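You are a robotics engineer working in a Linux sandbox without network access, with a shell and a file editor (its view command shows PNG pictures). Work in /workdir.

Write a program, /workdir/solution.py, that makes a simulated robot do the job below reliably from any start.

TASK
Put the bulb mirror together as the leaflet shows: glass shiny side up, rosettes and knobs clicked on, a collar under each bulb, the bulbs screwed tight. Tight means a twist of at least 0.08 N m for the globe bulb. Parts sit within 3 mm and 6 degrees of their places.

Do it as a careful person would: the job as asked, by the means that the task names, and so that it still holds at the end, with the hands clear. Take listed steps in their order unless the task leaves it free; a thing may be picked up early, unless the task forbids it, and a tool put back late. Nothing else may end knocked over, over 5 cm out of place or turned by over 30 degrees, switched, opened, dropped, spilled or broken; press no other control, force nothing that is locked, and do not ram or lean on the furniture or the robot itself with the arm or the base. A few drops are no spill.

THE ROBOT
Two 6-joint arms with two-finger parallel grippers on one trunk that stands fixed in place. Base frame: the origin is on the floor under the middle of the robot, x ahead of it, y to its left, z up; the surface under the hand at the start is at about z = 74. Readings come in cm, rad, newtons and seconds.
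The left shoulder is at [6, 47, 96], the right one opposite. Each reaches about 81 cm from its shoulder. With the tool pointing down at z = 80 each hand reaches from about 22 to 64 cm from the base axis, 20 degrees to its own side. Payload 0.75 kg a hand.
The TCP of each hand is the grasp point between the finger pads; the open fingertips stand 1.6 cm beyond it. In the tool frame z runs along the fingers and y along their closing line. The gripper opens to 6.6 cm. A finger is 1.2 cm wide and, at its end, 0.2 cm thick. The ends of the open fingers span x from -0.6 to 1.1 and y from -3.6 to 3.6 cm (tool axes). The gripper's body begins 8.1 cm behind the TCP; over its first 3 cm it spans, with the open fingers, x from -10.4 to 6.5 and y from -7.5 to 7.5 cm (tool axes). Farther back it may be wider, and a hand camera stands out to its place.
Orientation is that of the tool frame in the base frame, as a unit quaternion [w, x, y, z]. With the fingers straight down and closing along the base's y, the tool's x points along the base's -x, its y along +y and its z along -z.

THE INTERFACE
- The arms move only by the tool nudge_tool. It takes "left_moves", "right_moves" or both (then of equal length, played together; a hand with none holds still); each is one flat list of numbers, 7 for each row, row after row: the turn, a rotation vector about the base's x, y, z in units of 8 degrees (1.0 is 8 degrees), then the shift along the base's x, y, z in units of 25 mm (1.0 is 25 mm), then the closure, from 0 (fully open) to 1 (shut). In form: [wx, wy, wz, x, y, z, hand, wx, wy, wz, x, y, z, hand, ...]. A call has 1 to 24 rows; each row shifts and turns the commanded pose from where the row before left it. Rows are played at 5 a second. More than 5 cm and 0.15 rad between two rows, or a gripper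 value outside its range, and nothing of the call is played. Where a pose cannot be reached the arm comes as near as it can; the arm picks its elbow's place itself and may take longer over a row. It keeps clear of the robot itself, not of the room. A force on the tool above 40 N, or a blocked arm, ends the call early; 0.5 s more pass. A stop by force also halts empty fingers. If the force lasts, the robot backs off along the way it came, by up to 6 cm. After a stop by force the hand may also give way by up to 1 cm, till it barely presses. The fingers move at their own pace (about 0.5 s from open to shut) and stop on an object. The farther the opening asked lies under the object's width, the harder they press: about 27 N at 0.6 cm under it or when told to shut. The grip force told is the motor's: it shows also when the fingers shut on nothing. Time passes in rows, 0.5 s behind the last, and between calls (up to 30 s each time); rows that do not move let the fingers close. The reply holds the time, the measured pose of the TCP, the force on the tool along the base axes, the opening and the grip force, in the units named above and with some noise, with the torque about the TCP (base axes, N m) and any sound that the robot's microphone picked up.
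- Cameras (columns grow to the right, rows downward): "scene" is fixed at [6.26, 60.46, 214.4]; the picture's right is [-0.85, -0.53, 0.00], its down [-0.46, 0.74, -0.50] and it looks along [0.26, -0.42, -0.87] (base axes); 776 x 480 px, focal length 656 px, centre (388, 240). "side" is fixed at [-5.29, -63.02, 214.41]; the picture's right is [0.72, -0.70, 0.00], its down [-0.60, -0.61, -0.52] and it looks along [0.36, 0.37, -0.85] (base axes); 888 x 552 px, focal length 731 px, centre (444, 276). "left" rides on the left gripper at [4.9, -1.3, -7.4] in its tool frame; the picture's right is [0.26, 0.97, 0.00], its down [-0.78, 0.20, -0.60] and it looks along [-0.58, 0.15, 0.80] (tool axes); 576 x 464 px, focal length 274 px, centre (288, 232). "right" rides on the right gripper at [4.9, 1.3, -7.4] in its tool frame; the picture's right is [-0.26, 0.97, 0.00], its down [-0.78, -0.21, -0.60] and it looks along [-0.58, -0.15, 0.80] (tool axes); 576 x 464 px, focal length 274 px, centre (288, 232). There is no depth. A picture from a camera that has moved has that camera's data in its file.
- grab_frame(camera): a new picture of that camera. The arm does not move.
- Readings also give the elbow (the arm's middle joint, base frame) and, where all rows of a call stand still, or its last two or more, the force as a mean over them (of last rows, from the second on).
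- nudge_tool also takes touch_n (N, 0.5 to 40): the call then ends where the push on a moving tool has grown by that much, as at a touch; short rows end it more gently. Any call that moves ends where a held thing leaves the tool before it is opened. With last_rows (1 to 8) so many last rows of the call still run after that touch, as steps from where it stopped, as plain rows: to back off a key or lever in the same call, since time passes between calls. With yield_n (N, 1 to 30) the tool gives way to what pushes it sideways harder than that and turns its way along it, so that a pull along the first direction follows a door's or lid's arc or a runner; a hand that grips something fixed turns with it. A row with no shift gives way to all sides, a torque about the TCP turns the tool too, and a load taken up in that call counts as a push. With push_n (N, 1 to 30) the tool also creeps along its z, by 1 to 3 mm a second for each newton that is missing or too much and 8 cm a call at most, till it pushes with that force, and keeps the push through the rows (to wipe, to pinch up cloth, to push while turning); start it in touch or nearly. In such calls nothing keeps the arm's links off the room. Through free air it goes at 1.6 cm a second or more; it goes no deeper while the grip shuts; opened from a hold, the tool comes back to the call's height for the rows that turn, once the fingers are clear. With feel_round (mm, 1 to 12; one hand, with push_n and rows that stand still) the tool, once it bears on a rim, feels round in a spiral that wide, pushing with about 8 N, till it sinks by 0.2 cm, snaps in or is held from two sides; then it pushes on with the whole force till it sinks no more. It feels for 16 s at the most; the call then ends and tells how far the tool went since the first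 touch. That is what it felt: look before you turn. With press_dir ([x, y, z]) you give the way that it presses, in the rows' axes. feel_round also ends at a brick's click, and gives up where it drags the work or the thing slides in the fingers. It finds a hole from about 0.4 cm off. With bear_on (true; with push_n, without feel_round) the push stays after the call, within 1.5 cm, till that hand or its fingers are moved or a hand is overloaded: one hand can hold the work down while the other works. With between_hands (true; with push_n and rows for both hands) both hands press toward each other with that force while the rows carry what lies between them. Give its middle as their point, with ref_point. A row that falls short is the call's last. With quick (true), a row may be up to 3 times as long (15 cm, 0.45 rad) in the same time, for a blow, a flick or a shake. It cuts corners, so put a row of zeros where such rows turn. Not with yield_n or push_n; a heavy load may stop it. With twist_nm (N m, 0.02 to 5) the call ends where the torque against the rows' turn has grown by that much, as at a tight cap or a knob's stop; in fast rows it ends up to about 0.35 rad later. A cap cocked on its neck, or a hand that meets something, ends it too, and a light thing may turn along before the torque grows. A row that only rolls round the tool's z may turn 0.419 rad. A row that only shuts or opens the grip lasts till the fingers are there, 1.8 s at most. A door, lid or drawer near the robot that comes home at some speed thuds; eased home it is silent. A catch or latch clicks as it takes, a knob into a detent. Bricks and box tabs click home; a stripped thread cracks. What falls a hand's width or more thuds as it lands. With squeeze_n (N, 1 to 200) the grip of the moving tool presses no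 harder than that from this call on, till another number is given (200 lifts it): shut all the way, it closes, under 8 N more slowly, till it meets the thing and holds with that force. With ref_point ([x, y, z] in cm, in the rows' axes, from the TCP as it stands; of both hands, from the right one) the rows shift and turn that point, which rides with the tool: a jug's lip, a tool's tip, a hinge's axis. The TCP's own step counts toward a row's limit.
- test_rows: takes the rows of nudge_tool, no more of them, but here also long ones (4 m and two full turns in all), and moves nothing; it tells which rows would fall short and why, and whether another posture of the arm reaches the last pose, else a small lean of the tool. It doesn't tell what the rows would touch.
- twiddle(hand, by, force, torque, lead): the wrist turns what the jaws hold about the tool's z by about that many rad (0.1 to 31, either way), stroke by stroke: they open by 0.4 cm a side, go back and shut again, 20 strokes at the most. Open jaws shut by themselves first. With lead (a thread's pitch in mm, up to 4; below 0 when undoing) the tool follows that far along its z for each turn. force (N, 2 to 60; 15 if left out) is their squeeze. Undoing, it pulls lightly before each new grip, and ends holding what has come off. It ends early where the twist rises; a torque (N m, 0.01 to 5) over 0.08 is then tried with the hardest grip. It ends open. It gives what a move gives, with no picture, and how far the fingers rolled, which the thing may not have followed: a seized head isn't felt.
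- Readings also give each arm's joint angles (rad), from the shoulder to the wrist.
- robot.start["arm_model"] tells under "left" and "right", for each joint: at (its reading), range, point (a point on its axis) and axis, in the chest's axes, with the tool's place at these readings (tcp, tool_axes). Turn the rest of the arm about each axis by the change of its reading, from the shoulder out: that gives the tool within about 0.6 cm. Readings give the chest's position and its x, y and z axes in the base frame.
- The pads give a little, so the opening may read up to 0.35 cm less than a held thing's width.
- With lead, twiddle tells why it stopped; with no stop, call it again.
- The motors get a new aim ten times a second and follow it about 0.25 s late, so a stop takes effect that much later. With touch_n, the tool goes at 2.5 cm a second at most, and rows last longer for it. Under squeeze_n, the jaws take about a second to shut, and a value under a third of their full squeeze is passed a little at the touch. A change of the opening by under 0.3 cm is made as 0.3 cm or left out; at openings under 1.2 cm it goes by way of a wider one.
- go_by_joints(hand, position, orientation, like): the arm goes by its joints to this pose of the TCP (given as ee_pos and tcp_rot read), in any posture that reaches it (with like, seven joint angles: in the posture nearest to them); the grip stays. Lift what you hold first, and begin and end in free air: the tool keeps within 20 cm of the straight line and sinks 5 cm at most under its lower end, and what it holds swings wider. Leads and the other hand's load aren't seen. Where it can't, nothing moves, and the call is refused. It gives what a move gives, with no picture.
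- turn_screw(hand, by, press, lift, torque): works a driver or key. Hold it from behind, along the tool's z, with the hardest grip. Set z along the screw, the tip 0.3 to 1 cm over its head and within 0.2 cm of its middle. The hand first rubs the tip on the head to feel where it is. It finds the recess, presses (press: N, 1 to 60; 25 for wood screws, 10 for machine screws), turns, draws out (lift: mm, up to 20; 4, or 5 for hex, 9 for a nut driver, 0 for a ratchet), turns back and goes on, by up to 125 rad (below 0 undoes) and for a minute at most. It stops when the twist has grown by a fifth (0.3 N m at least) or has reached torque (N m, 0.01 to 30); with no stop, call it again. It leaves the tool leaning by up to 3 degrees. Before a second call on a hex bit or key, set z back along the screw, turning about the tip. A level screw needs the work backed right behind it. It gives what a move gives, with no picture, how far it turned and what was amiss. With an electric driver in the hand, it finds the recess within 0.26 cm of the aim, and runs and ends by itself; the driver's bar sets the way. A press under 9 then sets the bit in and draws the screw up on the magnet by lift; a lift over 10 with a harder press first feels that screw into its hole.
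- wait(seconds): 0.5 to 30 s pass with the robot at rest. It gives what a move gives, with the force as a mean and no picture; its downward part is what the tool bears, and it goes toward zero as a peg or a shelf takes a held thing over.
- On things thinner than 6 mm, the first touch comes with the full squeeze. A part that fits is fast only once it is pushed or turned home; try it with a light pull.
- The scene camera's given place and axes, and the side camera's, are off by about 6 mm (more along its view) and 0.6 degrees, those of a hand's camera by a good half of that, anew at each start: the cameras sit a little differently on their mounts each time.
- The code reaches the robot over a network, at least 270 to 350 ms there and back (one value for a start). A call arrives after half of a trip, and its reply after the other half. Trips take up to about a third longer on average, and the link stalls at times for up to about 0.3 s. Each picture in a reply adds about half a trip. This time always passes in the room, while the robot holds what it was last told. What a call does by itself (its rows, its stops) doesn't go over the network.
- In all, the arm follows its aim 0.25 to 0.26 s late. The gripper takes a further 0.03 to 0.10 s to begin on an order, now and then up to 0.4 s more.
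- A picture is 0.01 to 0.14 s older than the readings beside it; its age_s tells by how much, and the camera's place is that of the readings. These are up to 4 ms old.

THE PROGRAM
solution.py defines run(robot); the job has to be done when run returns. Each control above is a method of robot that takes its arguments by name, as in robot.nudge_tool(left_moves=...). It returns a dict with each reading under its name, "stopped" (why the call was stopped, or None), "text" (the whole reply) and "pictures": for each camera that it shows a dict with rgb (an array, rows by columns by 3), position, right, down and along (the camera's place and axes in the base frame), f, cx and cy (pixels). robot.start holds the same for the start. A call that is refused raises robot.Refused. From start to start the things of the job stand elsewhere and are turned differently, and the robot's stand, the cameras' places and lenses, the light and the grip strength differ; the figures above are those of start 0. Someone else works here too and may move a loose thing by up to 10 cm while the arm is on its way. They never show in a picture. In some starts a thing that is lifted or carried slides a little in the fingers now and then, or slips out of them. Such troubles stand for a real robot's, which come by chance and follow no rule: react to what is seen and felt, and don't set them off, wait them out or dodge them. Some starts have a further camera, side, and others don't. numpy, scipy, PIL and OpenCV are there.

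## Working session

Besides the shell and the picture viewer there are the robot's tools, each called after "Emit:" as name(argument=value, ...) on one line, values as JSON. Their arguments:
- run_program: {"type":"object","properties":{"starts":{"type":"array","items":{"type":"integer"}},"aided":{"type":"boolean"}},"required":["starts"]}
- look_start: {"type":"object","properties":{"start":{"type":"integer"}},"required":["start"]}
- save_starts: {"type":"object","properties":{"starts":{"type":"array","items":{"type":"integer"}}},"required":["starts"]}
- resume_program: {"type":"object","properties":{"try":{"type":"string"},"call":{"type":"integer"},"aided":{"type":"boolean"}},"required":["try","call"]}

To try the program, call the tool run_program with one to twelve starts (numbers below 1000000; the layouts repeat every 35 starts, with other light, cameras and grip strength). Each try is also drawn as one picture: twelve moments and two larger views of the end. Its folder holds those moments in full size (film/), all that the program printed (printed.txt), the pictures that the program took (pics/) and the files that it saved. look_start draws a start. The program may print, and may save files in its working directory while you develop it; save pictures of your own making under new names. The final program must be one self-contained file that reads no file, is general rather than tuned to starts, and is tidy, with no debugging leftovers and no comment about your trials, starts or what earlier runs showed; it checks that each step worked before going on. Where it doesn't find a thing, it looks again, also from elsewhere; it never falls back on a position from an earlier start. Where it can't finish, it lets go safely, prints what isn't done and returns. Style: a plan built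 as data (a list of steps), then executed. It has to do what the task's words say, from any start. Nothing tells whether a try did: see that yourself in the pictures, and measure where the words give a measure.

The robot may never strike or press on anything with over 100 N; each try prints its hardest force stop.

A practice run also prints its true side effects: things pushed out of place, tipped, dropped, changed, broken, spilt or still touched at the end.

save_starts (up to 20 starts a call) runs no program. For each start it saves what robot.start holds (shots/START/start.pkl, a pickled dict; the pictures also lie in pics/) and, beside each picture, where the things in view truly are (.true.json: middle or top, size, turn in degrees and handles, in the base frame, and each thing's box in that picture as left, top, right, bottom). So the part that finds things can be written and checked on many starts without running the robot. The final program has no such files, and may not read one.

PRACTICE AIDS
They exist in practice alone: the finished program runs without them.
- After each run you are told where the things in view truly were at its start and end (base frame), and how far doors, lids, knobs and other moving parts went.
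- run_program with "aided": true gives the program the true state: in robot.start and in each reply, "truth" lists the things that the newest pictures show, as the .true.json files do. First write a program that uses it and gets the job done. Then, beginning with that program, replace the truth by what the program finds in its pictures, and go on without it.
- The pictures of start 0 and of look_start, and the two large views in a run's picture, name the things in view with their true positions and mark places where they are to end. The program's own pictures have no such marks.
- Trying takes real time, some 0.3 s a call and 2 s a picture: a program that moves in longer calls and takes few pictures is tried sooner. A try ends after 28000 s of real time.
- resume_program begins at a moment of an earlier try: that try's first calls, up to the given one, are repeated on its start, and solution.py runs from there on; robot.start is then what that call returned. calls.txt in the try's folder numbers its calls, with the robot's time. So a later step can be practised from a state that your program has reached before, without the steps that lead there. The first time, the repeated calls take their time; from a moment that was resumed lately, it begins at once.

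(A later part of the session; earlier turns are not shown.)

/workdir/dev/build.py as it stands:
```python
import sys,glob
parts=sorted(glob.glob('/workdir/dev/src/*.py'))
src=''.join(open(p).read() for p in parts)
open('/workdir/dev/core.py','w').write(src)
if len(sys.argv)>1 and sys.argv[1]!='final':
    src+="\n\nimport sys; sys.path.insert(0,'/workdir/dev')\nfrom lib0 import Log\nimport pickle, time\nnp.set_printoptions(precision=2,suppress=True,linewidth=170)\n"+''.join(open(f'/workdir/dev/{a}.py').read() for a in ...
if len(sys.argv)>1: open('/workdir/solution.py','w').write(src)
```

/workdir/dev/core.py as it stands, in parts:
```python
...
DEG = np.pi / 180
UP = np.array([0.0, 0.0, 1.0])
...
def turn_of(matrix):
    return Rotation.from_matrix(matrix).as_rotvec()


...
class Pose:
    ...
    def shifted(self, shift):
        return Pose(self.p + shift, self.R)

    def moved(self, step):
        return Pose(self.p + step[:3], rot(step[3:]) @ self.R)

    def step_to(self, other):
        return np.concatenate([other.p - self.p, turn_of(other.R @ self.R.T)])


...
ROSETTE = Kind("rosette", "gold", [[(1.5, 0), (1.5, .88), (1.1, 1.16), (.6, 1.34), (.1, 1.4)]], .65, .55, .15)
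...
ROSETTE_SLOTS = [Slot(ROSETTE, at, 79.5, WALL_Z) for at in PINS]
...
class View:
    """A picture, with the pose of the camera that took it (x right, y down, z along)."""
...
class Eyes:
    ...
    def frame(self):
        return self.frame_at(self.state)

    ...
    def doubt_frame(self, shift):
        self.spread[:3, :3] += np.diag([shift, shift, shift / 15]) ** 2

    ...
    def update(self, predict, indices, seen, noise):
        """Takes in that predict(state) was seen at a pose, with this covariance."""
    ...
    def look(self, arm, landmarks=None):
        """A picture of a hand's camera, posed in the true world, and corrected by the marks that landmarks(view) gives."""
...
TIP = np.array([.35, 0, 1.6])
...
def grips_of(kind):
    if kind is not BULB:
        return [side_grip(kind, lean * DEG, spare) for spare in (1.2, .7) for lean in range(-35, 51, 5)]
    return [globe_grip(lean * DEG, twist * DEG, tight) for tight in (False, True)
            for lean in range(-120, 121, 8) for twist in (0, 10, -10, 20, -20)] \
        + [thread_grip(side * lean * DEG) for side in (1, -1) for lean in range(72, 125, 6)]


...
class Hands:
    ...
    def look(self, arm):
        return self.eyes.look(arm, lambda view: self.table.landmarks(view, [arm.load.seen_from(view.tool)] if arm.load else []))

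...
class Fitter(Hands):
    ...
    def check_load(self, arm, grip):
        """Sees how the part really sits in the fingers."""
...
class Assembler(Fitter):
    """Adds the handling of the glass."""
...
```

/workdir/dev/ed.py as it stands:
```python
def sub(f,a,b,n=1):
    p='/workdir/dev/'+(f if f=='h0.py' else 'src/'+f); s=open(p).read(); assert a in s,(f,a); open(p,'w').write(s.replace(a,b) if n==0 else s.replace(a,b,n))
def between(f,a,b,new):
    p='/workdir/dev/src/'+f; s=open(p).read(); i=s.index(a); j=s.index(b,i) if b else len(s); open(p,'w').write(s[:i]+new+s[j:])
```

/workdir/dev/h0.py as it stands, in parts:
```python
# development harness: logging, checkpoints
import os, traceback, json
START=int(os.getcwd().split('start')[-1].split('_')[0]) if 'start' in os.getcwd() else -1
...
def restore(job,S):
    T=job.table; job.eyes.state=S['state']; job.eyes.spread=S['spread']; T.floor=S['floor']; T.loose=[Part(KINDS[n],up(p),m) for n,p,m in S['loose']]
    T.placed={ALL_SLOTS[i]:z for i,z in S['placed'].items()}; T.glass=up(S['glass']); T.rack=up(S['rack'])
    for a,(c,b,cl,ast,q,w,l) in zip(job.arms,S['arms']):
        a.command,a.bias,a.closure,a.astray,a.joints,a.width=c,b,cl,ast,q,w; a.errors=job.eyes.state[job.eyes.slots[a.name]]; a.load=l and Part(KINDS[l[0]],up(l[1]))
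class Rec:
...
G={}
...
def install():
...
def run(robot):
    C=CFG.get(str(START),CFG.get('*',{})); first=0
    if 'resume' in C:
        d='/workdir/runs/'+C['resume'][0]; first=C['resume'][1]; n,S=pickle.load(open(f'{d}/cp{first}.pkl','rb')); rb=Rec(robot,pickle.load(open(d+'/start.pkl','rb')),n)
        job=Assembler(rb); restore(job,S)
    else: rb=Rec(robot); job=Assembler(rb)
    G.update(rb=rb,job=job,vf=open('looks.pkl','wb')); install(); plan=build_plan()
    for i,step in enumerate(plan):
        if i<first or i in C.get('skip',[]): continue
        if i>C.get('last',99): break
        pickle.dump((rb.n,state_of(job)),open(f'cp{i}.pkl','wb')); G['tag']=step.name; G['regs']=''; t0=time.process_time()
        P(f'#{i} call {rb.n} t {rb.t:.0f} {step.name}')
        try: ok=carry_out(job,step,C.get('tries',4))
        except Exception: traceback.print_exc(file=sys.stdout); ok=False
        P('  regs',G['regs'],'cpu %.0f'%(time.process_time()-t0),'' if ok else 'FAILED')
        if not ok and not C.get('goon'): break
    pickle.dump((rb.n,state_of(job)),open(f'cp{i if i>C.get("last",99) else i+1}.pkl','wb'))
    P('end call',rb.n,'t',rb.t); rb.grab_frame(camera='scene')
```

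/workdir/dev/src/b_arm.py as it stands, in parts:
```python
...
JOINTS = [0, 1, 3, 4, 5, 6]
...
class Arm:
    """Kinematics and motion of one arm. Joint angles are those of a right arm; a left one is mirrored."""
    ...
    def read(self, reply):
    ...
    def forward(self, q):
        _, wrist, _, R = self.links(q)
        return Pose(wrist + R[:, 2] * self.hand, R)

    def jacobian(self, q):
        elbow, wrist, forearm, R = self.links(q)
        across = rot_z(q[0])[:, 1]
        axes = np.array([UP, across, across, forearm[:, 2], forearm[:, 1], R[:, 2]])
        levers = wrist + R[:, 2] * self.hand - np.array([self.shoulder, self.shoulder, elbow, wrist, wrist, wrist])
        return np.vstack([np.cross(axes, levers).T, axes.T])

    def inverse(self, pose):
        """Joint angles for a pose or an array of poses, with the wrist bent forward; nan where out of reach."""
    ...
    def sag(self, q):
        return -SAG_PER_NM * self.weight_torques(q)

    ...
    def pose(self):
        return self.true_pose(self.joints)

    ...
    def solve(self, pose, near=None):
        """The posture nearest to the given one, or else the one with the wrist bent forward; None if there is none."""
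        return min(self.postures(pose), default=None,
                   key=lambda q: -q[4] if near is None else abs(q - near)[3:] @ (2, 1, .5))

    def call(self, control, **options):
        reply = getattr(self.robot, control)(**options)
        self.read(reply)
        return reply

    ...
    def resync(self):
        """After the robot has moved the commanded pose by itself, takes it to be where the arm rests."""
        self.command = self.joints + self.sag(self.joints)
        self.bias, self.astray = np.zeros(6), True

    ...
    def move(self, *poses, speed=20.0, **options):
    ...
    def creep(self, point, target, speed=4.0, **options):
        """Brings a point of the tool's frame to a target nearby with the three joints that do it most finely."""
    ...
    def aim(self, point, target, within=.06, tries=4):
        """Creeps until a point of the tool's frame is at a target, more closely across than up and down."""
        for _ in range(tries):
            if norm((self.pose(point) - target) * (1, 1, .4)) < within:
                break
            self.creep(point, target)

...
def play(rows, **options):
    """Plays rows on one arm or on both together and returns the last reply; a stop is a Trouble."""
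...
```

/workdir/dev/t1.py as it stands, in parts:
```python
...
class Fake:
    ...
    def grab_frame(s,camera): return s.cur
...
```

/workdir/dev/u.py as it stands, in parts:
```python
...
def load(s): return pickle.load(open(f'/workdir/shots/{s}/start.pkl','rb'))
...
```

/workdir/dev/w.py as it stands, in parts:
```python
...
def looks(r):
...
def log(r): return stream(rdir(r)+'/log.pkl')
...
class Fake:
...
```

```bash
cd /workdir/dev; cat >> w.py <<'EOF'
def tensions(r,a,b,name,show=True):
    V=looks(r); arm=Arm(Fake(r),name); v=[v for v in V if v.n<=a][-1]; A=v.S['arms'][name=='right']; cmd=A[0].copy(); q0=A[4]; P=arm.forward(cmd); out=[]
    for n,c,k,rep in log(r):
        if v.n<n<=b and name+'_moves' in k:
            c0=cmd.copy(); rows=np.reshape(k[name+'_moves'],(-1,7))
            for row in rows:
                P=P.moved(np.r_[row[3:6]*2.5,row[:3]*8*DEG])
                for _ in range(3): cmd=cmd+np.linalg.solve(arm.jacobian(cmd),arm.forward(cmd).step_to(P))
            arm.read(rep); out.append((n,len(rows),cmd-c0,arm.joints-q0,cmd-arm.joints-arm.sag(arm.joints),np.array(rep[name+'_ft_force']),arm.joints.copy()))
            if n>=a and show: print(n,'n%d'%len(rows),'dc',np.round((cmd-c0)*1000,1)[:3],'dq',np.round((arm.joints-q0)*1000,1),'T',np.round(out[-1][4]*1000,1))
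            q0=arm.joints.copy()
    return out
EOF
python3 -c "
from w import *
tensions('18_36',135,160,'left'); print();tensions('18_36',231,245,'left')
"
```

```text
135 n2 dc [ 20.4  39.  -31.4] dq [  9.1  40.6 -22.3 -22.8  -1.8   0.7] T [ 6.2 17.7 -9.9 -3.3  2.2  1.6]
137 n1 dc [  5.4 -27.5  45.2] dq [  4.8   1.5  26.6 -21.5 -31.5  10.3] T [  6.8 -11.4   8.6  -3.6  -5.    7. ]
138 n1 dc [  0.3   0.2 -17.8] dq [ 1.9 -1.4 -2.1 -5.5 -3.9  5. ] T [ 5.2 -9.8 -7.1  1.9 -1.1  2. ]
139 n1 dc [-0.1 -0.2 17.9] dq [ 0.2  0.3  9.6  4.7 -5.6  2.6] T [  4.8 -10.3   1.1  -2.8   4.5  -0.6]
140 n2 dc [-12.5  -4.   -0.3] dq [-0.9 -4.4  7.  -0.5 -1.  -0.5] T [-6.7 -9.9 -6.1 -2.2  5.4 -0.1]
141 n2 dc [  1.4  22.  -11.3] dq [-1.4 -1.3 -2.8 -5.  -1.9  1.5] T [ -4.   13.4 -14.6   2.7   7.4  -1.6]
142 n6 dc [ 10.2  29.6 -17.9] dq [  0.8  12.  -14.5   4.9   3.8  -2.3] T [  5.4  31.1 -18.   -2.1   3.6   0.8]
143 n6 dc [ -0.  -53.5  28.5] dq [ 0.  -8.7  5.4  0.7  1.   0.1] T [  5.3 -13.8   5.1  -2.9   2.5   0.6]
144 n2 dc [-0.2 23.2 -3. ] dq [ 0.3 -2.8  7.5 -0.9  4.3  0.1] T [ 4.8 12.2 -5.3 -1.9 -1.8  0.5]
145 n1 dc [ -0.4   6.6 -21.5] dq [  0.4   0.3 -14.5  -0.9  -1.5   0.9] T [  4.   18.5 -12.3  -1.   -0.2  -0.4]
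146 n2 dc [-8.7  2.5 19.4] dq [-0.7  1.8 11.4  2.1 -6.  -3.3] T [-4.1 19.2 -4.3 -3.1  5.8  2.9]
147 n5 dc [ -0.5  27.5 -27.5] dq [ -0.3  15.6 -19.5  -1.1  12.4   3.4] T [ -4.3  31.2 -12.4  -2.   -6.6  -0.5]
148 n6 dc [  0.2 -49.7  20.1] dq [  0.   -4.8   6.8  -0.7 -13.1  -0.3] T [ -4.2 -13.6   0.9  -1.3   6.5  -0.2]
149 n2 dc [ 9.5 -0.1  6.9] dq [-0.4 -5.1  5.5  1.7  8.7 -2. ] T [ 5.7 -8.7  2.3 -3.  -2.2  1.8]
150 n2 dc [  0.5  -0.1 -18.9] dq [  0.5  -1.3 -16.6  -1.4   4.6   0.8] T [ 5.7 -7.5  0.1 -1.5 -6.8  1. ]
151 n6 dc [-0.3 24.5 18.9] dq [ 0.3  2.1 19.   0.2 -5.8  0.6] T [ 5.1 14.8 -0.1 -1.7 -1.   0.3]
152 n3 dc [ -0.2 -20.  -15.5] dq [ 0.2  1.7 -7.2  0.9 -2.9  0.3] T [ 4.7 -6.9 -8.3 -2.6  1.9  0. ]
153 n8 dc [  0.3  46.7 -11.7] dq [ 1.2  6.7 -6.9 -5.8  0.7  3.6] T [  3.8  33.1 -13.1   3.1   1.2  -3.6]
154 n6 dc [  1.  -54.8  31.7] dq [-0.6 -6.7 11.5  2.7  2.1 -4.2] T [  5.5 -15.1   7.1   0.4  -0.9   0.6]
155 n2 dc [-10.2  -0.8   5.2] dq [-1.9 -5.4  9.5  6.6 -6.6 -4.3] T [ -2.9 -10.6   2.9  -6.2   5.6   4.9]
156 n1 dc [-1.8 -5.   5. ] dq [ 0.2 -6.8  9.5 -8.  -2.6  4. ] T [-5.  -8.9 -1.6  1.8  8.2  0.9]
157 n2 dc [ 11.7  -0.3 -15. ] dq [  0.4  -0.4 -13.1   3.7  10.4   2.2] T [ 6.3 -8.8 -3.4 -1.9 -2.2 -1.3]
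158 n5 dc [ 0.1 28.2  8.8] dq [  0.6   3.9   7.7  -0.5 -11.4  -0.8] T [ 5.8 15.5 -2.4 -1.5  9.3 -0.5]
159 n5 dc [-10.4  23.4 -16.6] dq [  0.1  18.8 -20.4  -0.4   9.9  -0.8] T [-4.6 20.2  1.5 -1.  -0.6  0.4]
160 n2 dc [ -0.3  10.8 -17.2] dq [ -0.8   8.2 -12.7   1.2   8.4  -1.8] T [-4.1 22.9 -3.1 -2.2 -9.   2.1]

231 n2 dc [16.5 17.2 37.8] dq [  6.5  12.2  43.7   3.3 -84.9   2.7] T [ 4.1 14.2  5.3  0.  -1.5  3.6]
233 n2 dc [-14.5  10.5   3.7] dq [ -2.1   9.7   9.   -3.5 -18.2   2.1] T [-8.3 15.  -0.1 -1.2  3.3  0.3]
234 n2 dc [ 10.9   1.7 -15.1] dq [-0.8  3.9 -8.1  0.1  4.1 -0.9] T [ 3.5 12.9 -7.1 -1.3 -0.9  1.2]
235 n1 dc [ 1.3  0.1 14.3] dq [ 1.8  1.4  7.5 -4.  -8.4  6.6] T [ 3.  11.6 -0.3  2.6  7.5 -5.4]
236 n2 dc [  0.6 -25.6   0.3] dq [ 0.3 -2.7  1.4 -0.3  8.6 -2.1] T [  3.3 -11.3  -1.5   2.9  -1.1  -3.3]
237 n2 dc [ -0.4  21.8 -18.2] dq [  0.1  -0.4 -10.    0.    0.1   0.5] T [ 2.8 10.9 -9.7  2.9 -1.2 -3.8]
238 n5 dc [ -0.1  34.9 -12.4] dq [  0.7  18.  -17.5   3.6  -7.9   0.7] T [ 2.  28.  -4.6 -0.7  6.8 -4.5]
239 n6 dc [ -9.6 -62.   35.9] dq [  0.6 -24.5  28.8  -1.6   4.2  -4.8] T [-8.2 -9.9  2.6  0.8  2.5  0.4]
240 n2 dc [ -0.9  29.4 -18.8] dq [-1.7 -1.9  3.4  0.5 -8.4  0.7] T [ -7.4  21.5 -19.6   0.4  10.9  -0.3]
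241 n1 dc [ 0.1  5.6 -2.8] dq [ -0.6  10.6 -13.7   1.6  11.3  -2.2] T [-6.6 16.7 -8.7 -1.3 -0.4  1.9]
242 n1 dc [  0.1 -18.8  13.1] dq [-0.2  0.2  0.4  0.1 -0.6 -0.2] T [-6.3 -2.4  3.9 -1.3  0.2  2.1]
243 n1 dc [ 0.3 -1.4  2.4] dq [-0.2 -0.   0.5  0.  -0.5 -0.2] T [-5.9 -3.8  5.8 -1.3  0.6  2.3]
244 n7 dc [  8.6  52.  -26. ] dq [ 0.5 19.8 -8.7 -1.6  0.5  1.5] T [  2.3  28.6 -11.6   0.3   0.2   0.8]
245 n1 dc [ 0.6  4.1 -2.1] dq [ 0.4  1.7 -1.4 -1.4  1.3  1.2] T [  2.5  31.  -12.3   1.7  -1.1  -0.4]
```

```bash
cd /workdir/dev; grep -l feel_round x*.py; python3 - <<'EOF'
from ed import *
sub('h0.py',"""    if 'resume' in C:""","""    if 'at' in C:
        d='/workdir/runs/'+C['at'][0]; n=C['at'][1]; f=open(d+'/looks.pkl','rb')
        while (L:=pickle.load(f))['n']!=n: pass
        S=L['S']; S['spread']=S['spread'].astype(float); S['floor']=pickle.load(open(sorted(glob.glob(d+'/cp*.pkl'),key=os.path.getmtime)[-1],'rb'))[1]['floor']
        rb=Rec(robot,pickle.load(open(d+'/start.pkl','rb')),n); job=Assembler(rb); restore(job,S)
        G.update(rb=rb,job=job,vf=open('looks.pkl','wb')); install(); return experiment(job)
    if 'resume' in C:""")
sub('h0.py',"import os, traceback, json","import os, traceback, json, glob")
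EOF
cat > e1.py <<'EOF'
def experiment(job):
    a=job.left; a.move(a.pose.shifted(UP*2),speed=4); job.look(a)
    for j,st,n in ((1,5,9),(2,4,8),(0,3,8),(4,3,8)):
        for sg in (1,-1,1):
            out=[]
            for i in range(n):
                q0=a.joints.copy(); d=np.eye(6)[j]*sg*st/1000
                rows=a.rows([a.command+d*k/4 for k in range(1,5)]); a.command=a.command+d; play({a:rows})
                out.append([(a.command-a.joints-a.sag(a.joints))[j],*(a.joints-q0)])
            out=np.array(out)*1000
            P(j,sg,'T',np.round(out[:,0],1),'dq',np.round(out[:,1+j],1),'others',np.round(out[:,1:].std(0),1))
EOF
echo '{"*":{"at":["018_start36",232]}}' > cfg.json; python3 build.py h0 e1
```

```text
(no output)
```

Emit:
resume_program(try="018_start36", call=232, aided=true)

```text
start 36: the program ran to its end; ended at 584 s after 101 calls; force stops 0; side effects: rosette2 is still touched; picture: runs/019_start36/film.png
truly, at the start (base frame, cm): bulb mirror frame middle [43.0, -4.7, 76.8], turned -89.0 degrees; square looking glass middle [50.5, 26.3, 76.8], turned -90.0 degrees; bulb collar middle [40.8, -30.9, 75.9], turned -90.0 degrees; bulb collar middle [42.3, -38.3, 75.9], turned 90.0 degrees; bulb collar middle [37.9, -45.6, 75.9], turned -157.0 degrees; bulb collar middle [33.8, -30.9, 75.9], turned -90.0 degrees; bulb collar middle [33.8, -37.5, 75.9], turned -90.0 degrees; bulb collar middle [29.1, -44.8, 75.8], turned 43.0 degrees; globe bulb middle [67.2, -32.0, 75.7], turned -107.0 degrees; globe bulb middle [58.5, -40.1, 77.2], turned -54.0 degrees; globe bulb middle [58.0, -51.6, 75.7], turned -134.0 degrees; globe bulb middle [49.8, -30.9, 78.6], turned -90.0 degrees; globe bulb middle [49.8, -37.5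, 78.6], turned -90.0 degrees; globe bulb middle [54.0, -51.5, 75.7], turned -163.0 degrees; corner rosette middle [35.9, 35.7, 75.5], turned -66.0 degrees; corner rosette middle [37.4, 28.9, 75.5], turned -90.0 degrees
truly, at the end (base frame, cm): bulb mirror frame middle [43.0, -4.7, 76.8], turned -89.0 degrees; square looking glass middle [45.6, -4.6, 78.6], turned -89.0 degrees; bulb collar middle [40.8, -30.9, 75.9], turned -90.0 degrees; bulb collar middle [42.3, -38.3, 75.9], turned 90.0 degrees; bulb collar middle [37.9, -45.6, 75.9], turned -157.0 degrees; bulb collar middle [33.8, -30.9, 75.9], turned -90.0 degrees; bulb collar middle [33.8, -37.5, 75.9], turned -90.0 degrees; bulb collar middle [29.1, -44.8, 75.8], turned 43.0 degrees; globe bulb middle [67.2, -32.0, 75.7], turned -107.0 degrees; globe bulb middle [58.5, -40.1, 77.2], turned -54.0 degrees; globe bulb middle [58.0, -51.6, 75.7], turned -134.0 degrees; globe bulb middle [49.8, -30.9, 78.6], turned -90.0 degrees; globe bulb middle [49.8, -37.5, 78.6], turned -90.0 degrees; globe bulb middle [54.0, -51.5, 75.7], turned -163.0 degrees; corner rosette middle [35.9, 35.7, 75.5], turned -66.0 degrees; corner rosette middle [35.4, 7.4, 81.1], turned -147.0 degrees
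1 1 T [-6.9 -1.8  4.9  8.5 14.7 17.6 15.8 16.7 17.1] dq [-0.5 -0.1 -1.7  1.4 -1.2  2.1  6.8  4.1  4.6] others [0.3 2.8 1.6 1.1 3.9 1.2]
1 -1 T [ 11.7   6.3   1.5  -2.9  -7.6 -10.3 -14.7 -12.7 -13.1] dq [ 0.4  0.5 -0.3 -0.6 -0.3 -2.4 -0.6 -7.  -4.6] others [0.5 2.4 0.8 1.9 3.7 1.4]
1 1 T [-8.3 -1.9  2.8  8.5 13.6 13.5 17.5 17.2 17.9] dq [ 0.1 -1.4  0.4 -0.7 -0.1  5.1  1.   5.4  4.3] others [0.3 2.5 2.1 2.6 5.3 1.2]
2 1 T [-0.3 -0.3  5.   1.5  1.6  0.5 -5.6 -2.9] dq [-0.6  4.  -1.3  7.5  3.9  5.  10.1  1.3] others [0.5 1.1 3.6 2.1 4.5 1.9]
2 -1 T [ -6.4  -9.2  -7.8  -9.1 -10.   -8.4  -6.1  -8.3] dq [-0.5 -1.2 -5.3 -2.7 -3.2 -5.5 -6.3 -1.8] others [0.3 0.9 2.  1.7 2.4 0.5]
2 1 T [-1.8  1.4 -1.8 -4.7 -1.7 -3.4 -2.4 -3. ] dq [-2.5  0.8  7.2  6.8  1.   5.7  3.   4.5] others [0.5 0.8 3.2 1.  2.7 0.9]
0 1 T [ 3.6  6.5  7.3  7.8  9.2  9.9 10.6 10.7] dq [-0.   0.1  2.2  2.5  1.6  2.3  2.3  2.9] others [1.  0.6 1.3 1.3 1.9 1. ]
0 -1 T [ 6.8  3.5  0.5 -2.4 -3.4 -6.3 -4.8 -5.2] dq [ 0.8  0.3  0.  -0.1 -2.  -0.1 -4.6 -2.5] others [1.7 0.6 0.7 0.8 3.5 0.9]
0 1 T [-1.9  1.1  4.   6.8  8.3  7.4  9.8  8. ] dq [-0.3  0.   0.   0.2  1.6  3.8  0.6  4.8] others [1.8 0.9 1.4 0.5 4.2 1.2]
4 1 T [5.2 2.8 2.3 4.7 2.  4.9 1.5 4.7] dq [ 3.1  5.4  3.5  0.6  5.7  0.1  6.4 -0.3] others [0.5 0.5 1.1 1.  2.5 1.4]
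4 -1 T [ 1.4 -4.3 -5.  -4.5 -5.5 -2.  -5.1 -8.5] dq [ 0.3  2.7 -2.3 -3.5 -2.  -6.5  0.1  0.4] others [0.8 0.8 1.5 1.4 2.7 1.5]
4 1 T [-5.3  2.6  2.8  6.   3.9  3.5  6.5  3. ] dq [-0.1 -5.   2.9 -0.3  5.1  3.4  0.   6.5] others [0.5 0.4 0.8 1.3 3.4 0.8]
```

```bash
cd /workdir/dev; python3 -c "
from w import *
np.set_printoptions(precision=4)
for n,c,k,r in log('19_36')[2:26]:
    print(n,r['left_ee_pos'],r['left_tcp_rot'],r['left_joint angles'])
print(log('19_36')[5][3]['text'])
"
```

```text
235 [35.61, 5.11, 84.3] [0.04, 0.293, 0.954, -0.047] [0.944, 0.604, 0.0, 1.422, 0.031, 0.997, 0.333]
236 [35.66, 5.08, 84.34] [0.041, 0.293, 0.954, -0.047] [0.944, 0.604, 0.0, 1.422, 0.031, 0.993, 0.333]
237 [35.7, 5.05, 84.36] [0.043, 0.293, 0.954, -0.049] [0.944, 0.604, 0.0, 1.421, 0.031, 0.99, 0.333]
238 [35.63, 5.14, 84.3] [0.04, 0.293, 0.954, -0.047] [0.944, 0.604, 0.0, 1.422, 0.031, 0.997, 0.333]
239 [35.69, 5.11, 84.34] [0.042, 0.293, 0.954, -0.048] [0.944, 0.604, 0.0, 1.422, 0.031, 0.993, 0.333]
240 [35.68, 5.09, 84.27] [0.041, 0.292, 0.954, -0.048] [0.944, 0.606, 0.0, 1.422, 0.033, 0.991, 0.333]
241 [35.62, 5.29, 83.87] [0.037, 0.293, 0.955, -0.044] [0.944, 0.613, 0.0, 1.421, 0.031, 0.997, 0.333]
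242 [35.69, 5.25, 83.69] [0.038, 0.292, 0.955, -0.044] [0.944, 0.616, 0.0, 1.421, 0.03, 0.993, 0.333]
243 [35.64, 5.3, 83.46] [0.036, 0.293, 0.954, -0.042] [0.944, 0.621, 0.0, 1.421, 0.028, 0.993, 0.333]
244 [35.61, 5.34, 83.44] [0.035, 0.293, 0.955, -0.041] [0.944, 0.621, 0.0, 1.421, 0.028, 0.995, 0.333]
245 [35.58, 5.39, 83.44] [0.034, 0.293, 0.955, -0.039] [0.944, 0.621, 0.0, 1.421, 0.028, 1.0, 0.333]
246 [35.61, 5.31, 83.47] [0.035, 0.292, 0.955, -0.041] [0.944, 0.621, 0.0, 1.419, 0.03, 0.995, 0.333]
247 [35.65, 5.32, 83.49] [0.036, 0.293, 0.955, -0.041] [0.944, 0.621, 0.0, 1.419, 0.028, 0.997, 0.333]
248 [35.66, 5.35, 83.51] [0.036, 0.293, 0.955, -0.04] [0.944, 0.621, 0.0, 1.419, 0.026, 0.997, 0.333]
249 [35.75, 5.21, 83.67] [0.039, 0.293, 0.954, -0.043] [0.942, 0.618, 0.0, 1.419, 0.026, 0.991, 0.333]
250 [35.69, 5.3, 83.7] [0.037, 0.293, 0.954, -0.041] [0.942, 0.618, 0.0, 1.419, 0.026, 0.998, 0.333]
251 [35.75, 5.21, 84.11] [0.039, 0.293, 0.954, -0.044] [0.942, 0.609, 0.0, 1.417, 0.026, 0.998, 0.333]
252 [35.79, 5.16, 84.32] [0.042, 0.293, 0.954, -0.045] [0.942, 0.606, 0.0, 1.417, 0.026, 0.998, 0.333]
253 [35.91, 5.05, 84.36] [0.045, 0.293, 0.954, -0.047] [0.942, 0.606, 0.0, 1.417, 0.026, 0.991, 0.333]
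254 [35.76, 5.09, 84.35] [0.042, 0.292, 0.954, -0.048] [0.942, 0.606, 0.0, 1.419, 0.031, 0.995, 0.332]
255 [35.78, 5.07, 84.37] [0.042, 0.292, 0.954, -0.048] [0.942, 0.604, 0.0, 1.419, 0.031, 0.993, 0.332]
256 [35.82, 5.05, 84.3] [0.044, 0.292, 0.954, -0.05] [0.942, 0.604, 0.0, 1.421, 0.031, 0.986, 0.332]
257 [35.79, 5.11, 84.28] [0.043, 0.292, 0.954, -0.049] [0.942, 0.604, 0.0, 1.422, 0.031, 0.99, 0.332]
258 [35.7, 5.25, 84.08] [0.038, 0.293, 0.954, -0.045] [0.942, 0.607, 0.0, 1.422, 0.03, 0.997, 0.332]
t: 431.1
left_ee_pos: [35.63, 5.14, 84.3]
left_tcp_rot: [0.04, 0.293, 0.954, -0.047]
left_ft_force: [-1.0, 2.4, 0.2]
left_moment: [-0.02, -0.02, -0.01]
left_width: 2.86
left_gripper_force: 19.9
left_joint angles: [0.944, 0.604, 0.0, 1.422, 0.031, 0.997, 0.333]
left_elbow: [18.89, 29.19, 117.3]
right_ee_pos: [25.48, -55.25, 104.99]
right_tcp_rot: [0.026, -0.012, 1.0, 0.005]
right_ft_force: [1.3, -0.7, 0.4]
right_moment: [-0.03, -0.02, 0.0]
right_width: 4.19
right_gripper_force: 0.0
right_joint angles: [-0.428, -0.518, 0.0, 2.093, 0.03, 1.525, -0.454]
right_elbow: [-2.78, -42.99, 125.0]
left joints allow a turn about the tool's z of: [3.316, -2.618]
chest position: [0.0, -0.01, 96.01]
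chest axes: [[1.0, 0.0, 0.0], [0.0, 1.0, 0.0], [0.0, 0.0, 1.0]]
```

```bash
cd /workdir/dev; cat > e1.py <<'EOF'
def experiment(job):
    a=job.left; a.move(a.pose.shifted(UP*2),speed=4); job.look(a); rb=G['rb']
    tk=lambda r: np.round(np.array(r['left_joint angles'])[JOINTS]/.001534).astype(int)
    q0=tk(rb.wait(seconds=.5))
    P('wait',*[tk(rb.wait(seconds=.5))-q0 for i in range(6)])
    P('zero',*[tk(play({a:a.rows([a.command]*2)}))-q0 for i in range(6)])
    for i in range(6):
        r=rb.grab_frame(camera='left'); v=View(r['pictures']['left']); P(sorted(r)[:6] if not i else '',v.told.p, turn_of(v.told.R)*1000)
    for i in range(8):
        d=np.eye(6)[0]*(-1)**i*.002; a.command=a.command+d; r=play({a:np.vstack([a.rows([a.command-d,a.command])[1:]]*1)})
        st=job.eyes.state.copy(); sp=job.eyes.spread.copy(); pred=a.pose; v=job.look(a)
        P(tk(r)-q0,v.registered,'read',(job.eyes.frame.inverse()@pred)(TIP)*10,'seen',(job.eyes.frame.inverse()@v.tool)(TIP)*10)
        job.eyes.state[:]=st; job.eyes.spread=sp; a.errors=job.eyes.state[3:24]
EOF
python3 build.py h0 e1
```

```text
(no output)
```

Emit:
resume_program(try="018_start36", call=232)

```text
start 36: the program ran to its end; ended at 457 s after 37 calls; force stops 0; side effects: rosette2 is still touched; picture: runs/020_start36/film.png
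truly, at the start (base frame, cm): bulb mirror frame middle [43.0, -4.7, 76.8], turned -89.0 degrees; square looking glass middle [50.5, 26.3, 76.8], turned -90.0 degrees; bulb collar middle [40.8, -30.9, 75.9], turned -90.0 degrees; bulb collar middle [42.3, -38.3, 75.9], turned 90.0 degrees; bulb collar middle [37.9, -45.6, 75.9], turned -157.0 degrees; bulb collar middle [33.8, -30.9, 75.9], turned -90.0 degrees; bulb collar middle [33.8, -37.5, 75.9], turned -90.0 degrees; bulb collar middle [29.1, -44.8, 75.8], turned 43.0 degrees; globe bulb middle [67.2, -32.0, 75.7], turned -107.0 degrees; globe bulb middle [58.5, -40.1, 77.2], turned -54.0 degrees; globe bulb middle [58.0, -51.6, 75.7], turned -134.0 degrees; globe bulb middle [49.8, -30.9, 78.6], turned -90.0 degrees; globe bulb middle [49.8, -37.5, 78.6], turned -90.0 degrees; globe bulb middle [54.0, -51.5, 75.7], turned -163.0 degrees; corner rosette middle [35.9, 35.7, 75.5], turned -66.0 degrees; corner rosette middle [37.4, 28.9, 75.5], turned -90.0 degrees
truly, at the end (base frame, cm): bulb mirror frame middle [43.0, -4.7, 76.8], turned -89.0 degrees; square looking glass middle [45.6, -4.6, 78.6], turned -89.0 degrees; bulb collar middle [40.8, -30.9, 75.9], turned -90.0 degrees; bulb collar middle [42.3, -38.3, 75.9], turned 90.0 degrees; bulb collar middle [37.9, -45.6, 75.9], turned -157.0 degrees; bulb collar middle [33.8, -30.9, 75.9], turned -90.0 degrees; bulb collar middle [33.8, -37.5, 75.9], turned -90.0 degrees; bulb collar middle [29.1, -44.8, 75.8], turned 43.0 degrees; globe bulb middle [67.2, -32.0, 75.7], turned -107.0 degrees; globe bulb middle [58.5, -40.1, 77.2], turned -54.0 degrees; globe bulb middle [58.0, -51.6, 75.7], turned -134.0 degrees; globe bulb middle [49.8, -30.9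, 78.6], turned -90.0 degrees; globe bulb middle [49.8, -37.5, 78.6], turned -90.0 degrees; globe bulb middle [54.0, -51.5, 75.7], turned -163.0 degrees; corner rosette middle [35.9, 35.7, 75.5], turned -66.0 degrees; corner rosette middle [35.8, 5.1, 83.7], turned -149.0 degrees
wait [-2  0 -1  0  0  0] [-2  0 -1  0  0  0] [-2 -2 -1  0  0  0] [-2 -2 -2  0  0  0] [-2 -2 -2  0  0  0] [-2 -2 -2  0  0  0]
zero [-2 -3 -2  0  0  0] [-2 -3 -3  0  0  0] [-2 -3 -3  0  0  0] [-2 -3 -3  0  0 -1] [-3 -3 -3  0  0 -1] [-3 -4 -3  0  0 -1]
['pictures', 'stopped', 'taken', 'text'] [30.67  7.53 91.63] [1980.65 1454.76  446.12]
 [30.68  7.53 91.64] [1980.4  1454.73  446.05]
 [30.68  7.53 91.65] [1980.23 1454.7   446.03]
 [30.68  7.53 91.66] [1980.06 1454.63  446.03]
 [30.69  7.53 91.66] [1979.85 1454.61  446.05]
 [30.69  7.53 91.67] [1979.64 1454.58  445.98]
[-3 -4 -5  0  0 -1] True read [-71.36  99.29 830.72] seen [-71.12  99.07 830.76]
[-3 -4 -5  0  0 -1] True read [-71.21  99.25 831.03] seen [-70.95  99.02 831.04]
[-3 -4 -5  0  0 -1] True read [-71.11  99.16 831.23] seen [-70.82  98.95 831.3 ]
[-3 -5 -5  0  0 -1] True read [-71.03  99.25 831.53] seen [-70.67  98.89 831.46]
[-3 -5 -5  0  1 -1] True read [-71.01  99.26 831.73] seen [-70.65  98.95 831.71]
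[-3 -5 -5  0  1 -1] True read [-70.91  99.27 831.93] seen [-70.51  98.9  831.9 ]
[-3 -5 -5  0  1 -1] True read [-70.67  99.05 832.33] seen [-70.42  98.85 832.1 ]
[-3 -5 -5  0  1 -1] True read [-70.58  98.95 832.53] seen [-70.31  98.79 832.3 ]
```

```bash
cd /workdir/dev; python3 -c "
from w import *
r='19_36'; a=Arm(Fake(r),'left'); L={n:rep for n,c,k,rep in log(r)}
O=tensions(r,234,400,'left',False); X=[];Y=[]
for n,rows,dc,dq,T,F,q in O:
    J=a.jacobian(q); tau=-(J[:3].T@F/100+J[3:].T@np.array(L[n]['left_moment'])); X.append(T*1000);Y.append(tau)
    if n<262: print(n,np.round(T*1000,1),tau)
X=np.array(X);Y=np.array(Y)
for j in range(6):
    p=np.polyfit(X[:,j],Y[:,j],1); print(j,p,'res',np.std(Y[:,j]-np.polyval(p,X[:,j])),'corr',np.corrcoef(X[:,j],Y[:,j])[0,1], 'first half',np.corrcoef(X[:70,j],Y[:70,j])[0,1])
"
```

```text
235 [ 3.5 -6.9 -4.   3.  -0.5 -2.2] [ 0.26 -0.65 -0.37  0.09 -0.06  0.03]
236 [ 3.5 -1.8 -2.8  1.6  0.  -1.6] [ 0.27 -0.58 -0.36  0.16 -0.05  0.07]
237 [ 2.9  4.9 -5.6  2.6  6.4 -2.8] [-0.09 -0.12  0.37  0.03  0.27  0.04]
238 [ 2.8  8.5 -4.6  3.  -0.3 -2.9] [-0.28 -0.17 -0.75 -0.11 -0.47 -0.01]
239 [ 2.5 14.7 -5.8  2.2  3.9 -2.9] [-0.14 -0.13 -0.23 -0.   -0.13  0.05]
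240 [ 2.5 17.6 -4.4  3.6  3.3 -1.8] [-0.03  0.73  0.08  0.02 -0.25  0.03]
241 [ 1.7 15.8 -5.9  1.7 -0.  -3. ] [-0.21 -0.2  -1.1  -0.04 -0.77  0.02]
242 [ 1.5 16.7 -5.2  0.4  5.1 -0.8] [ 0.22 -0.01 -0.67  0.05 -0.45 -0.03]
243 [ 2.  17.1 -4.9 -0.5  3.9 -2.3] [-0.26 -0.28 -0.55 -0.02 -0.33  0.02]
244 [ 2.2 11.7 -4.7 -1.1  1.2 -1.2] [ 0.18 -0.61 -0.78  0.1  -0.3   0.01]
245 [ 2.8  6.3 -3.5 -3.4 -3.4  0.6] [ 0.01 -0.83 -1.08  0.08 -0.51  0.05]
246 [ 2.5  1.5 -3.2 -1.1  0.   1. ] [0.05 0.09 0.45 0.01 0.26 0.03]
247 [ 2.2 -2.9 -3.6 -2.4  1.2 -0.5] [-0.26 -0.12  0.47 -0.08  0.38  0.01]
248 [ 2.3 -7.6 -3.3 -4.3 -0.5  0.6] [-0.44 -0.77 -0.29 -0.13  0.1  -0.01]
249 [  2.1 -10.3  -2.3  -2.8   4.8  -1. ] [-0.29 -0.61  0.38 -0.1   0.53  0.02]
250 [  2.3 -14.7  -1.8  -3.8  -1.9  -0.3] [ 0.02 -1.12 -0.8   0.01 -0.14  0.04]
251 [  1.5 -12.7   0.1  -1.1  -3.9  -2.2] [ 0.12 -0.69  0.45  0.04  0.55  0.  ]
252 [  2.2 -13.1  -0.8  -3.4  -1.6  -0.5] [ 0.12 -1.11  0.03  0.06  0.46  0.03]
253 [ 1.7 -8.3  0.2 -3.8  4.7 -0.8] [-0.29 -0.22  0.93 -0.08  0.75  0.01]
254 [ 1.6 -1.9 -2.5  2.2  2.3 -1.9] [ 0.2  -0.86 -0.42  0.1   0.03  0.07]
255 [ 1.5  2.8 -1.1  2.2  1.5 -2. ] [-0.07  0.18  0.52 -0.03  0.27  0.  ]
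256 [ 0.8  8.5 -5.5  3.4 10.6 -3.4] [0.15 0.2  0.67 0.07 0.38 0.03]
257 [ 0.7 13.6 -6.2  2.9  8.2 -3.2] [ 0.16  0.81  0.54  0.02  0.06 -0.01]
258 [ 0.7 13.5 -3.3  2.3 -2.1 -4.7] [-0.35 -0.43 -1.   -0.13 -0.56 -0.02]
259 [ 0.4 17.5 -3.5  2.9  1.7 -5.4] [-0.36  0.72 -0.17 -0.09 -0.42  0.03]
260 [ 0.9 17.2 -3.4 -1.3  1.8 -2.9] [ 0.02  0.54 -0.18  0.01 -0.33 -0.01]
261 [ 0.9 17.9 -4.8 -3.6  3.4 -1.8] [-0.07 -0.01 -0.72 -0.03 -0.5   0.01]
0 [ 0.02 -0.05] res 0.24923417697689537 corr 0.2809550328785939 first half 0.1784749636405953
1 [ 0.03 -0.35] res 0.354698009093842 corr 0.5354854749829626 first half 0.5931988711076589
2 [0.1  0.21] res 0.49681356691619555 corr 0.4496053201686107 first half 0.5014409799621977
3 [0.   0.01] res 0.08993073797195786 corr 0.07356820392375445 first half 0.11015733926748962
4 [ 0.04 -0.14] res 0.2874481740013174 corr 0.48700639769346665 first half 0.5118372946349945
5 [-0.  0.] res 0.03148982430516967 corr -0.19595626107754704 first half -0.2851560532797249
```

```bash
cd /workdir/dev; cat > e1.py <<'EOF'
def experiment(job):
    a=job.left; a.move(a.pose.shifted(UP*2),speed=4); job.look(a); rb=G['rb']
    tk=lambda r: np.round(np.array(r['left_joint angles'])[JOINTS]/.001534).astype(int)
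    def tq(r):
        J=a.jacobian(a.joints); return -(J[:3].T@np.array(r['left_ft_force'])/100+J[3:].T@np.array(r['left_moment']))[4]
    q0=tk(rb.wait(seconds=2))
    for j,st,n in ((1,5,4),(1,5,1),(1,5,12),(0,3,4),(5,20,4),(1,1,4),(1,.1,4),(1,.001,4)):
        out=[]
        for i in range(8):
            d=np.eye(6)[j]*(1,1,-1,-1)[i%4]*st/1000
            rows=a.rows([a.command+d*k/n for k in range(1,n+1)]); a.command=a.command+d; r=play({a:rows}); r2=rb.wait(seconds=.5)
            out.append('%d(%.1f),%d(%.1f)'%((tk(r)-q0)[4],tq(r),(tk(r2)-q0)[4],tq(r2)))
        P(j,st,n,*out)
EOF
python3 build.py h0 e1
```

```text
(no output)
```

Emit:
resume_program(try="018_start36", call=232)

```text
start 36: the program ran to its end; ended at 622 s after 131 calls; force stops 0; side effects: rosette2 is still touched; picture: runs/021_start36/film.png
truly, at the start (base frame, cm): bulb mirror frame middle [43.0, -4.7, 76.8], turned -89.0 degrees; square looking glass middle [50.5, 26.3, 76.8], turned -90.0 degrees; bulb collar middle [40.8, -30.9, 75.9], turned -90.0 degrees; bulb collar middle [42.3, -38.3, 75.9], turned 90.0 degrees; bulb collar middle [37.9, -45.6, 75.9], turned -157.0 degrees; bulb collar middle [33.8, -30.9, 75.9], turned -90.0 degrees; bulb collar middle [33.8, -37.5, 75.9], turned -90.0 degrees; bulb collar middle [29.1, -44.8, 75.8], turned 43.0 degrees; globe bulb middle [67.2, -32.0, 75.7], turned -107.0 degrees; globe bulb middle [58.5, -40.1, 77.2], turned -54.0 degrees; globe bulb middle [58.0, -51.6, 75.7], turned -134.0 degrees; globe bulb middle [49.8, -30.9, 78.6], turned -90.0 degrees; globe bulb middle [49.8, -37.5, 78.6], turned -90.0 degrees; globe bulb middle [54.0, -51.5, 75.7], turned -163.0 degrees; corner rosette middle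 [35.9, 35.7, 75.5], turned -66.0 degrees; corner rosette middle [37.4, 28.9, 75.5], turned -90.0 degrees
truly, at the end (base frame, cm): bulb mirror frame middle [43.0, -4.7, 76.8], turned -89.0 degrees; square looking glass middle [45.6, -4.6, 78.6], turned -89.0 degrees; bulb collar middle [40.8, -30.9, 75.9], turned -90.0 degrees; bulb collar middle [42.3, -38.3, 75.9], turned 90.0 degrees; bulb collar middle [37.9, -45.6, 75.9], turned -157.0 degrees; bulb collar middle [33.8, -30.9, 75.9], turned -90.0 degrees; bulb collar middle [33.8, -37.5, 75.9], turned -90.0 degrees; bulb collar middle [29.1, -44.8, 75.8], turned 43.0 degrees; globe bulb middle [67.2, -32.0, 75.7], turned -107.0 degrees; globe bulb middle [58.5, -40.1, 77.2], turned -54.0 degrees; globe bulb middle [58.0, -51.6, 75.7], turned -134.0 degrees; globe bulb middle [49.8, -30.9, 78.6], turned -90.0 degrees; globe bulb middle [49.8, -37.5, 78.6], turned -90.0 degrees; globe bulb middle [54.0, -51.5, 75.7], turned -163.0 degrees; corner rosette middle [35.9, 35.7, 75.5], turned -66.0 degrees; corner rosette middle [35.9, 5.1, 84.0], turned -149.0 degrees
1 5 4 -2(0.2),-2(0.3) 0(-0.0),0(0.0) 5(-0.4),5(-0.5) 5(0.2),5(0.1) 2(0.6),2(0.3) -4(0.5),-4(0.7) 0(-0.2),0(-0.2) 5(-0.2),5(-0.2)
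1 5 1 3(0.3),3(0.3) 3(-0.4),4(-0.1) 5(-0.1),5(-0.0) 4(0.1),3(0.2) -3(0.6),-3(0.5) -2(-0.1),2(-0.2) 0(0.5),-1(0.3) 2(0.1),2(-0.1)
1 5 12 3(-0.1),3(-0.3) 0(-0.1),0(-0.2) 3(-0.2),3(-0.0) 4(-0.2),4(0.0) 2(0.2),2(0.2) -1(0.0),-1(-0.1) 0(-0.2),0(0.0) 4(0.1),4(0.1)
0 3 4 5(-0.3),5(-0.2) 5(-0.1),5(-0.3) 5(0.3),5(0.1) 5(0.1),5(0.1) 5(0.1),5(0.2) 5(-0.3),5(-0.1) 5(0.2),5(-0.1) 5(-0.0),5(0.2)
5 20 4 5(0.0),5(-0.1) 2(0.5),2(0.5) -1(0.2),-1(0.3) 0(0.4),-1(0.4) -1(0.6),-1(0.6) -2(0.2),-2(0.2) -1(0.2),0(-0.1) 0(0.0),0(0.2)
1 1 4 0(0.1),0(0.1) 0(0.4),-1(0.2) -1(0.1),-1(0.3) -1(-0.0),-1(0.1) -1(0.2),-1(-0.1) -1(0.1),-1(0.1) -1(-0.1),-1(0.1) -1(-0.1),-1(-0.2)
1 0.1 4 -1(-0.1),-1(-0.0) -1(-0.1),-1(0.0) -1(-0.1),-1(0.0) -1(-0.0),-1(-0.2) -1(0.1),-1(-0.0) -1(-0.1),-1(-0.1) -1(0.0),-1(0.0) -1(-0.2),-1(0.1)
1 0.001 4 -1(-0.1),-1(-0.1) -1(0.2),-1(0.0) -1(-0.1),-1(0.0) -1(0.1),-1(-0.1) -1(0.0),-1(-0.1) -1(0.1),-1(-0.0) -1(0.0),-1(0.1) -1(0.2),-1(-0.1)
```

```bash
cd /workdir/dev; cat > e1.py <<'EOF'
def experiment(job):
    a=job.left; rb=G['rb']; slot=ROSETTE_SLOTS[2]; job.check_load(a,grips_of(ROSETTE)[8]); pt=a.load.pose.p
    def where(): return np.round(((job.eyes.frame.inverse()@a.pose)(pt)-(*slot.at,slot.top))*10,1)
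    place=slot.pose(job.eyes.frame).p*(1,1,0)+UP*slot.top
    for off in ((.2,-.15,0),(-.1,.25,0),(-.2,-.15,0)):
        a.aim(pt,place+off+UP*.3,within=.12,tries=2); a.creep(pt,place+off-UP*.2,speed=2,loaded=True); P('touch',where()); t=rb.t
        r=a.call('nudge_tool',left_moves=[0,0,0,0,0,0,1]*3,push_n=4,feel_round=4,press_dir=[0,0,-1])
        P(where(),rb.t-t,r['stopped'],r.get('heard'),[l for l in r['text'].split('\n') if not l.startswith(('left','right','chest','t:'))],r['left_ft_force'])
        a.resync(); a.move(a.pose.shifted(UP*1.6),speed=2); P('up',where(),a.width); f=job.eyes.frame.p; job.eyes.doubt_frame(.2); job.check_load(a,grips_of(ROSETTE)[8]); P(job.eyes.frame.p-f); pt=a.load.pose.p
EOF
python3 build.py h0 e1
```

```text
(no output)
```

Emit:
resume_program(try="018_start36", call=232, aided=true)

```text
start 36: the program ran to its end; ended at 475 s after 17 calls; force stops 0; side effects: rosette2 is still touched; picture: runs/022_start36/film.png
truly, at the start (base frame, cm): bulb mirror frame middle [43.0, -4.7, 76.8], turned -89.0 degrees; square looking glass middle [50.5, 26.3, 76.8], turned -90.0 degrees; bulb collar middle [40.8, -30.9, 75.9], turned -90.0 degrees; bulb collar middle [42.3, -38.3, 75.9], turned 90.0 degrees; bulb collar middle [37.9, -45.6, 75.9], turned -157.0 degrees; bulb collar middle [33.8, -30.9, 75.9], turned -90.0 degrees; bulb collar middle [33.8, -37.5, 75.9], turned -90.0 degrees; bulb collar middle [29.1, -44.8, 75.8], turned 43.0 degrees; globe bulb middle [67.2, -32.0, 75.7], turned -107.0 degrees; globe bulb middle [58.5, -40.1, 77.2], turned -54.0 degrees; globe bulb middle [58.0, -51.6, 75.7], turned -134.0 degrees; globe bulb middle [49.8, -30.9, 78.6], turned -90.0 degrees; globe bulb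 middle [49.8, -37.5, 78.6], turned -90.0 degrees; globe bulb middle [54.0, -51.5, 75.7], turned -163.0 degrees; corner rosette middle [35.9, 35.7, 75.5], turned -66.0 degrees; corner rosette middle [37.4, 28.9, 75.5], turned -90.0 degrees
truly, at the end (base frame, cm): bulb mirror frame middle [42.4, -4.4, 76.8], turned -88.0 degrees; square looking glass middle [45.0, -4.3, 78.6], turned -88.0 degrees; bulb collar middle [40.8, -30.9, 75.9], turned -90.0 degrees; bulb collar middle [42.3, -38.3, 75.9], turned 90.0 degrees; bulb collar middle [37.9, -45.6, 75.9], turned -157.0 degrees; bulb collar middle [33.8, -30.9, 75.9], turned -90.0 degrees; bulb collar middle [33.8, -37.5, 75.9], turned -90.0 degrees; bulb collar middle [29.1, -44.8, 75.8], turned 43.0 degrees; globe bulb middle [67.2, -32.0, 75.7], turned -107.0 degrees; globe bulb middle [58.5, -40.1, 77.2], turned -54.0 degrees; globe bulb middle [58.0, -51.6, 75.7], turned -134.0 degrees; globe bulb middle [49.8, -30.9, 78.6], turned -90.0 degrees; globe bulb middle [49.8, -37.5, 78.6], turned -90.0 degrees; globe bulb middle [54.0, -51.5, 75.7], turned -163.0 degrees; corner rosette middle [35.9, 35.7, 75.5], turned -66.0 degrees; corner rosette middle [34.6, 5.5, 79.5], turned -153.0 degrees
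   load 0.95 [ 0.42 -0.02  1.  ] lean 6 y -1 reg  truth[-1  0  2] t1
touch [ 3.4 -2.9  2. ]
[-0.1 -0.3 -4.8] 6.5 stopped in row 3 (left hand): it sank and bears again, or is held from two sides; the commanded pose is now the measured one None ['the left tool went since the first touch: [-0.38, 0.31, -0.69]', 'stopped in row 3 (left hand): it sank and bears again, or is held from two sides; the commanded pose is now the measured one'] [1.5, -0.2, 5.1]
up [-0.6  1.   8.3] 2.86
   load 0.94 [ 0.42 -0.02  0.99] lean 10 y -1   truth[-1  0  1] t3
[0. 0. 0.]
touch [-0.7  0.9 -0.2]
    !! 241 snap 
[-0.5  0.6 -5.5] 8.599999999999966 stopped in row 3 (left hand): it sank and bears again, or is held from two sides; the commanded pose is now the measured one snap ['the left tool went since the first touch: [-0.02, 0.02, -0.14]', 'heard: snap', 'stopped in row 3 (left hand): it sank and bears again, or is held from two sides; the commanded pose is now the measured one'] [-1.5, 1.5, 1.9]
up [-3.1  4.3 -4.8] 2.86
   load 0.95 [ 0.4  -0.03  1.01] lean 4 y -0   truth[-3  3  1] t0
[0. 0. 0.]
touch [-4.6  0.9  0.5]
[-5.4 -2.6 -6.4] 18.19999999999999 None None ['the left tool went since the first touch: [0.04, -0.03, -0.07]'] [-1.7, -1.3, 6.5]
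up [-6.6  1.1 -5.8] 2.86
   load 0.95 [ 0.53 -0.03  0.93] lean 7 y -1   truth[-7  4  1] t0
[0. 0. 0.]
```

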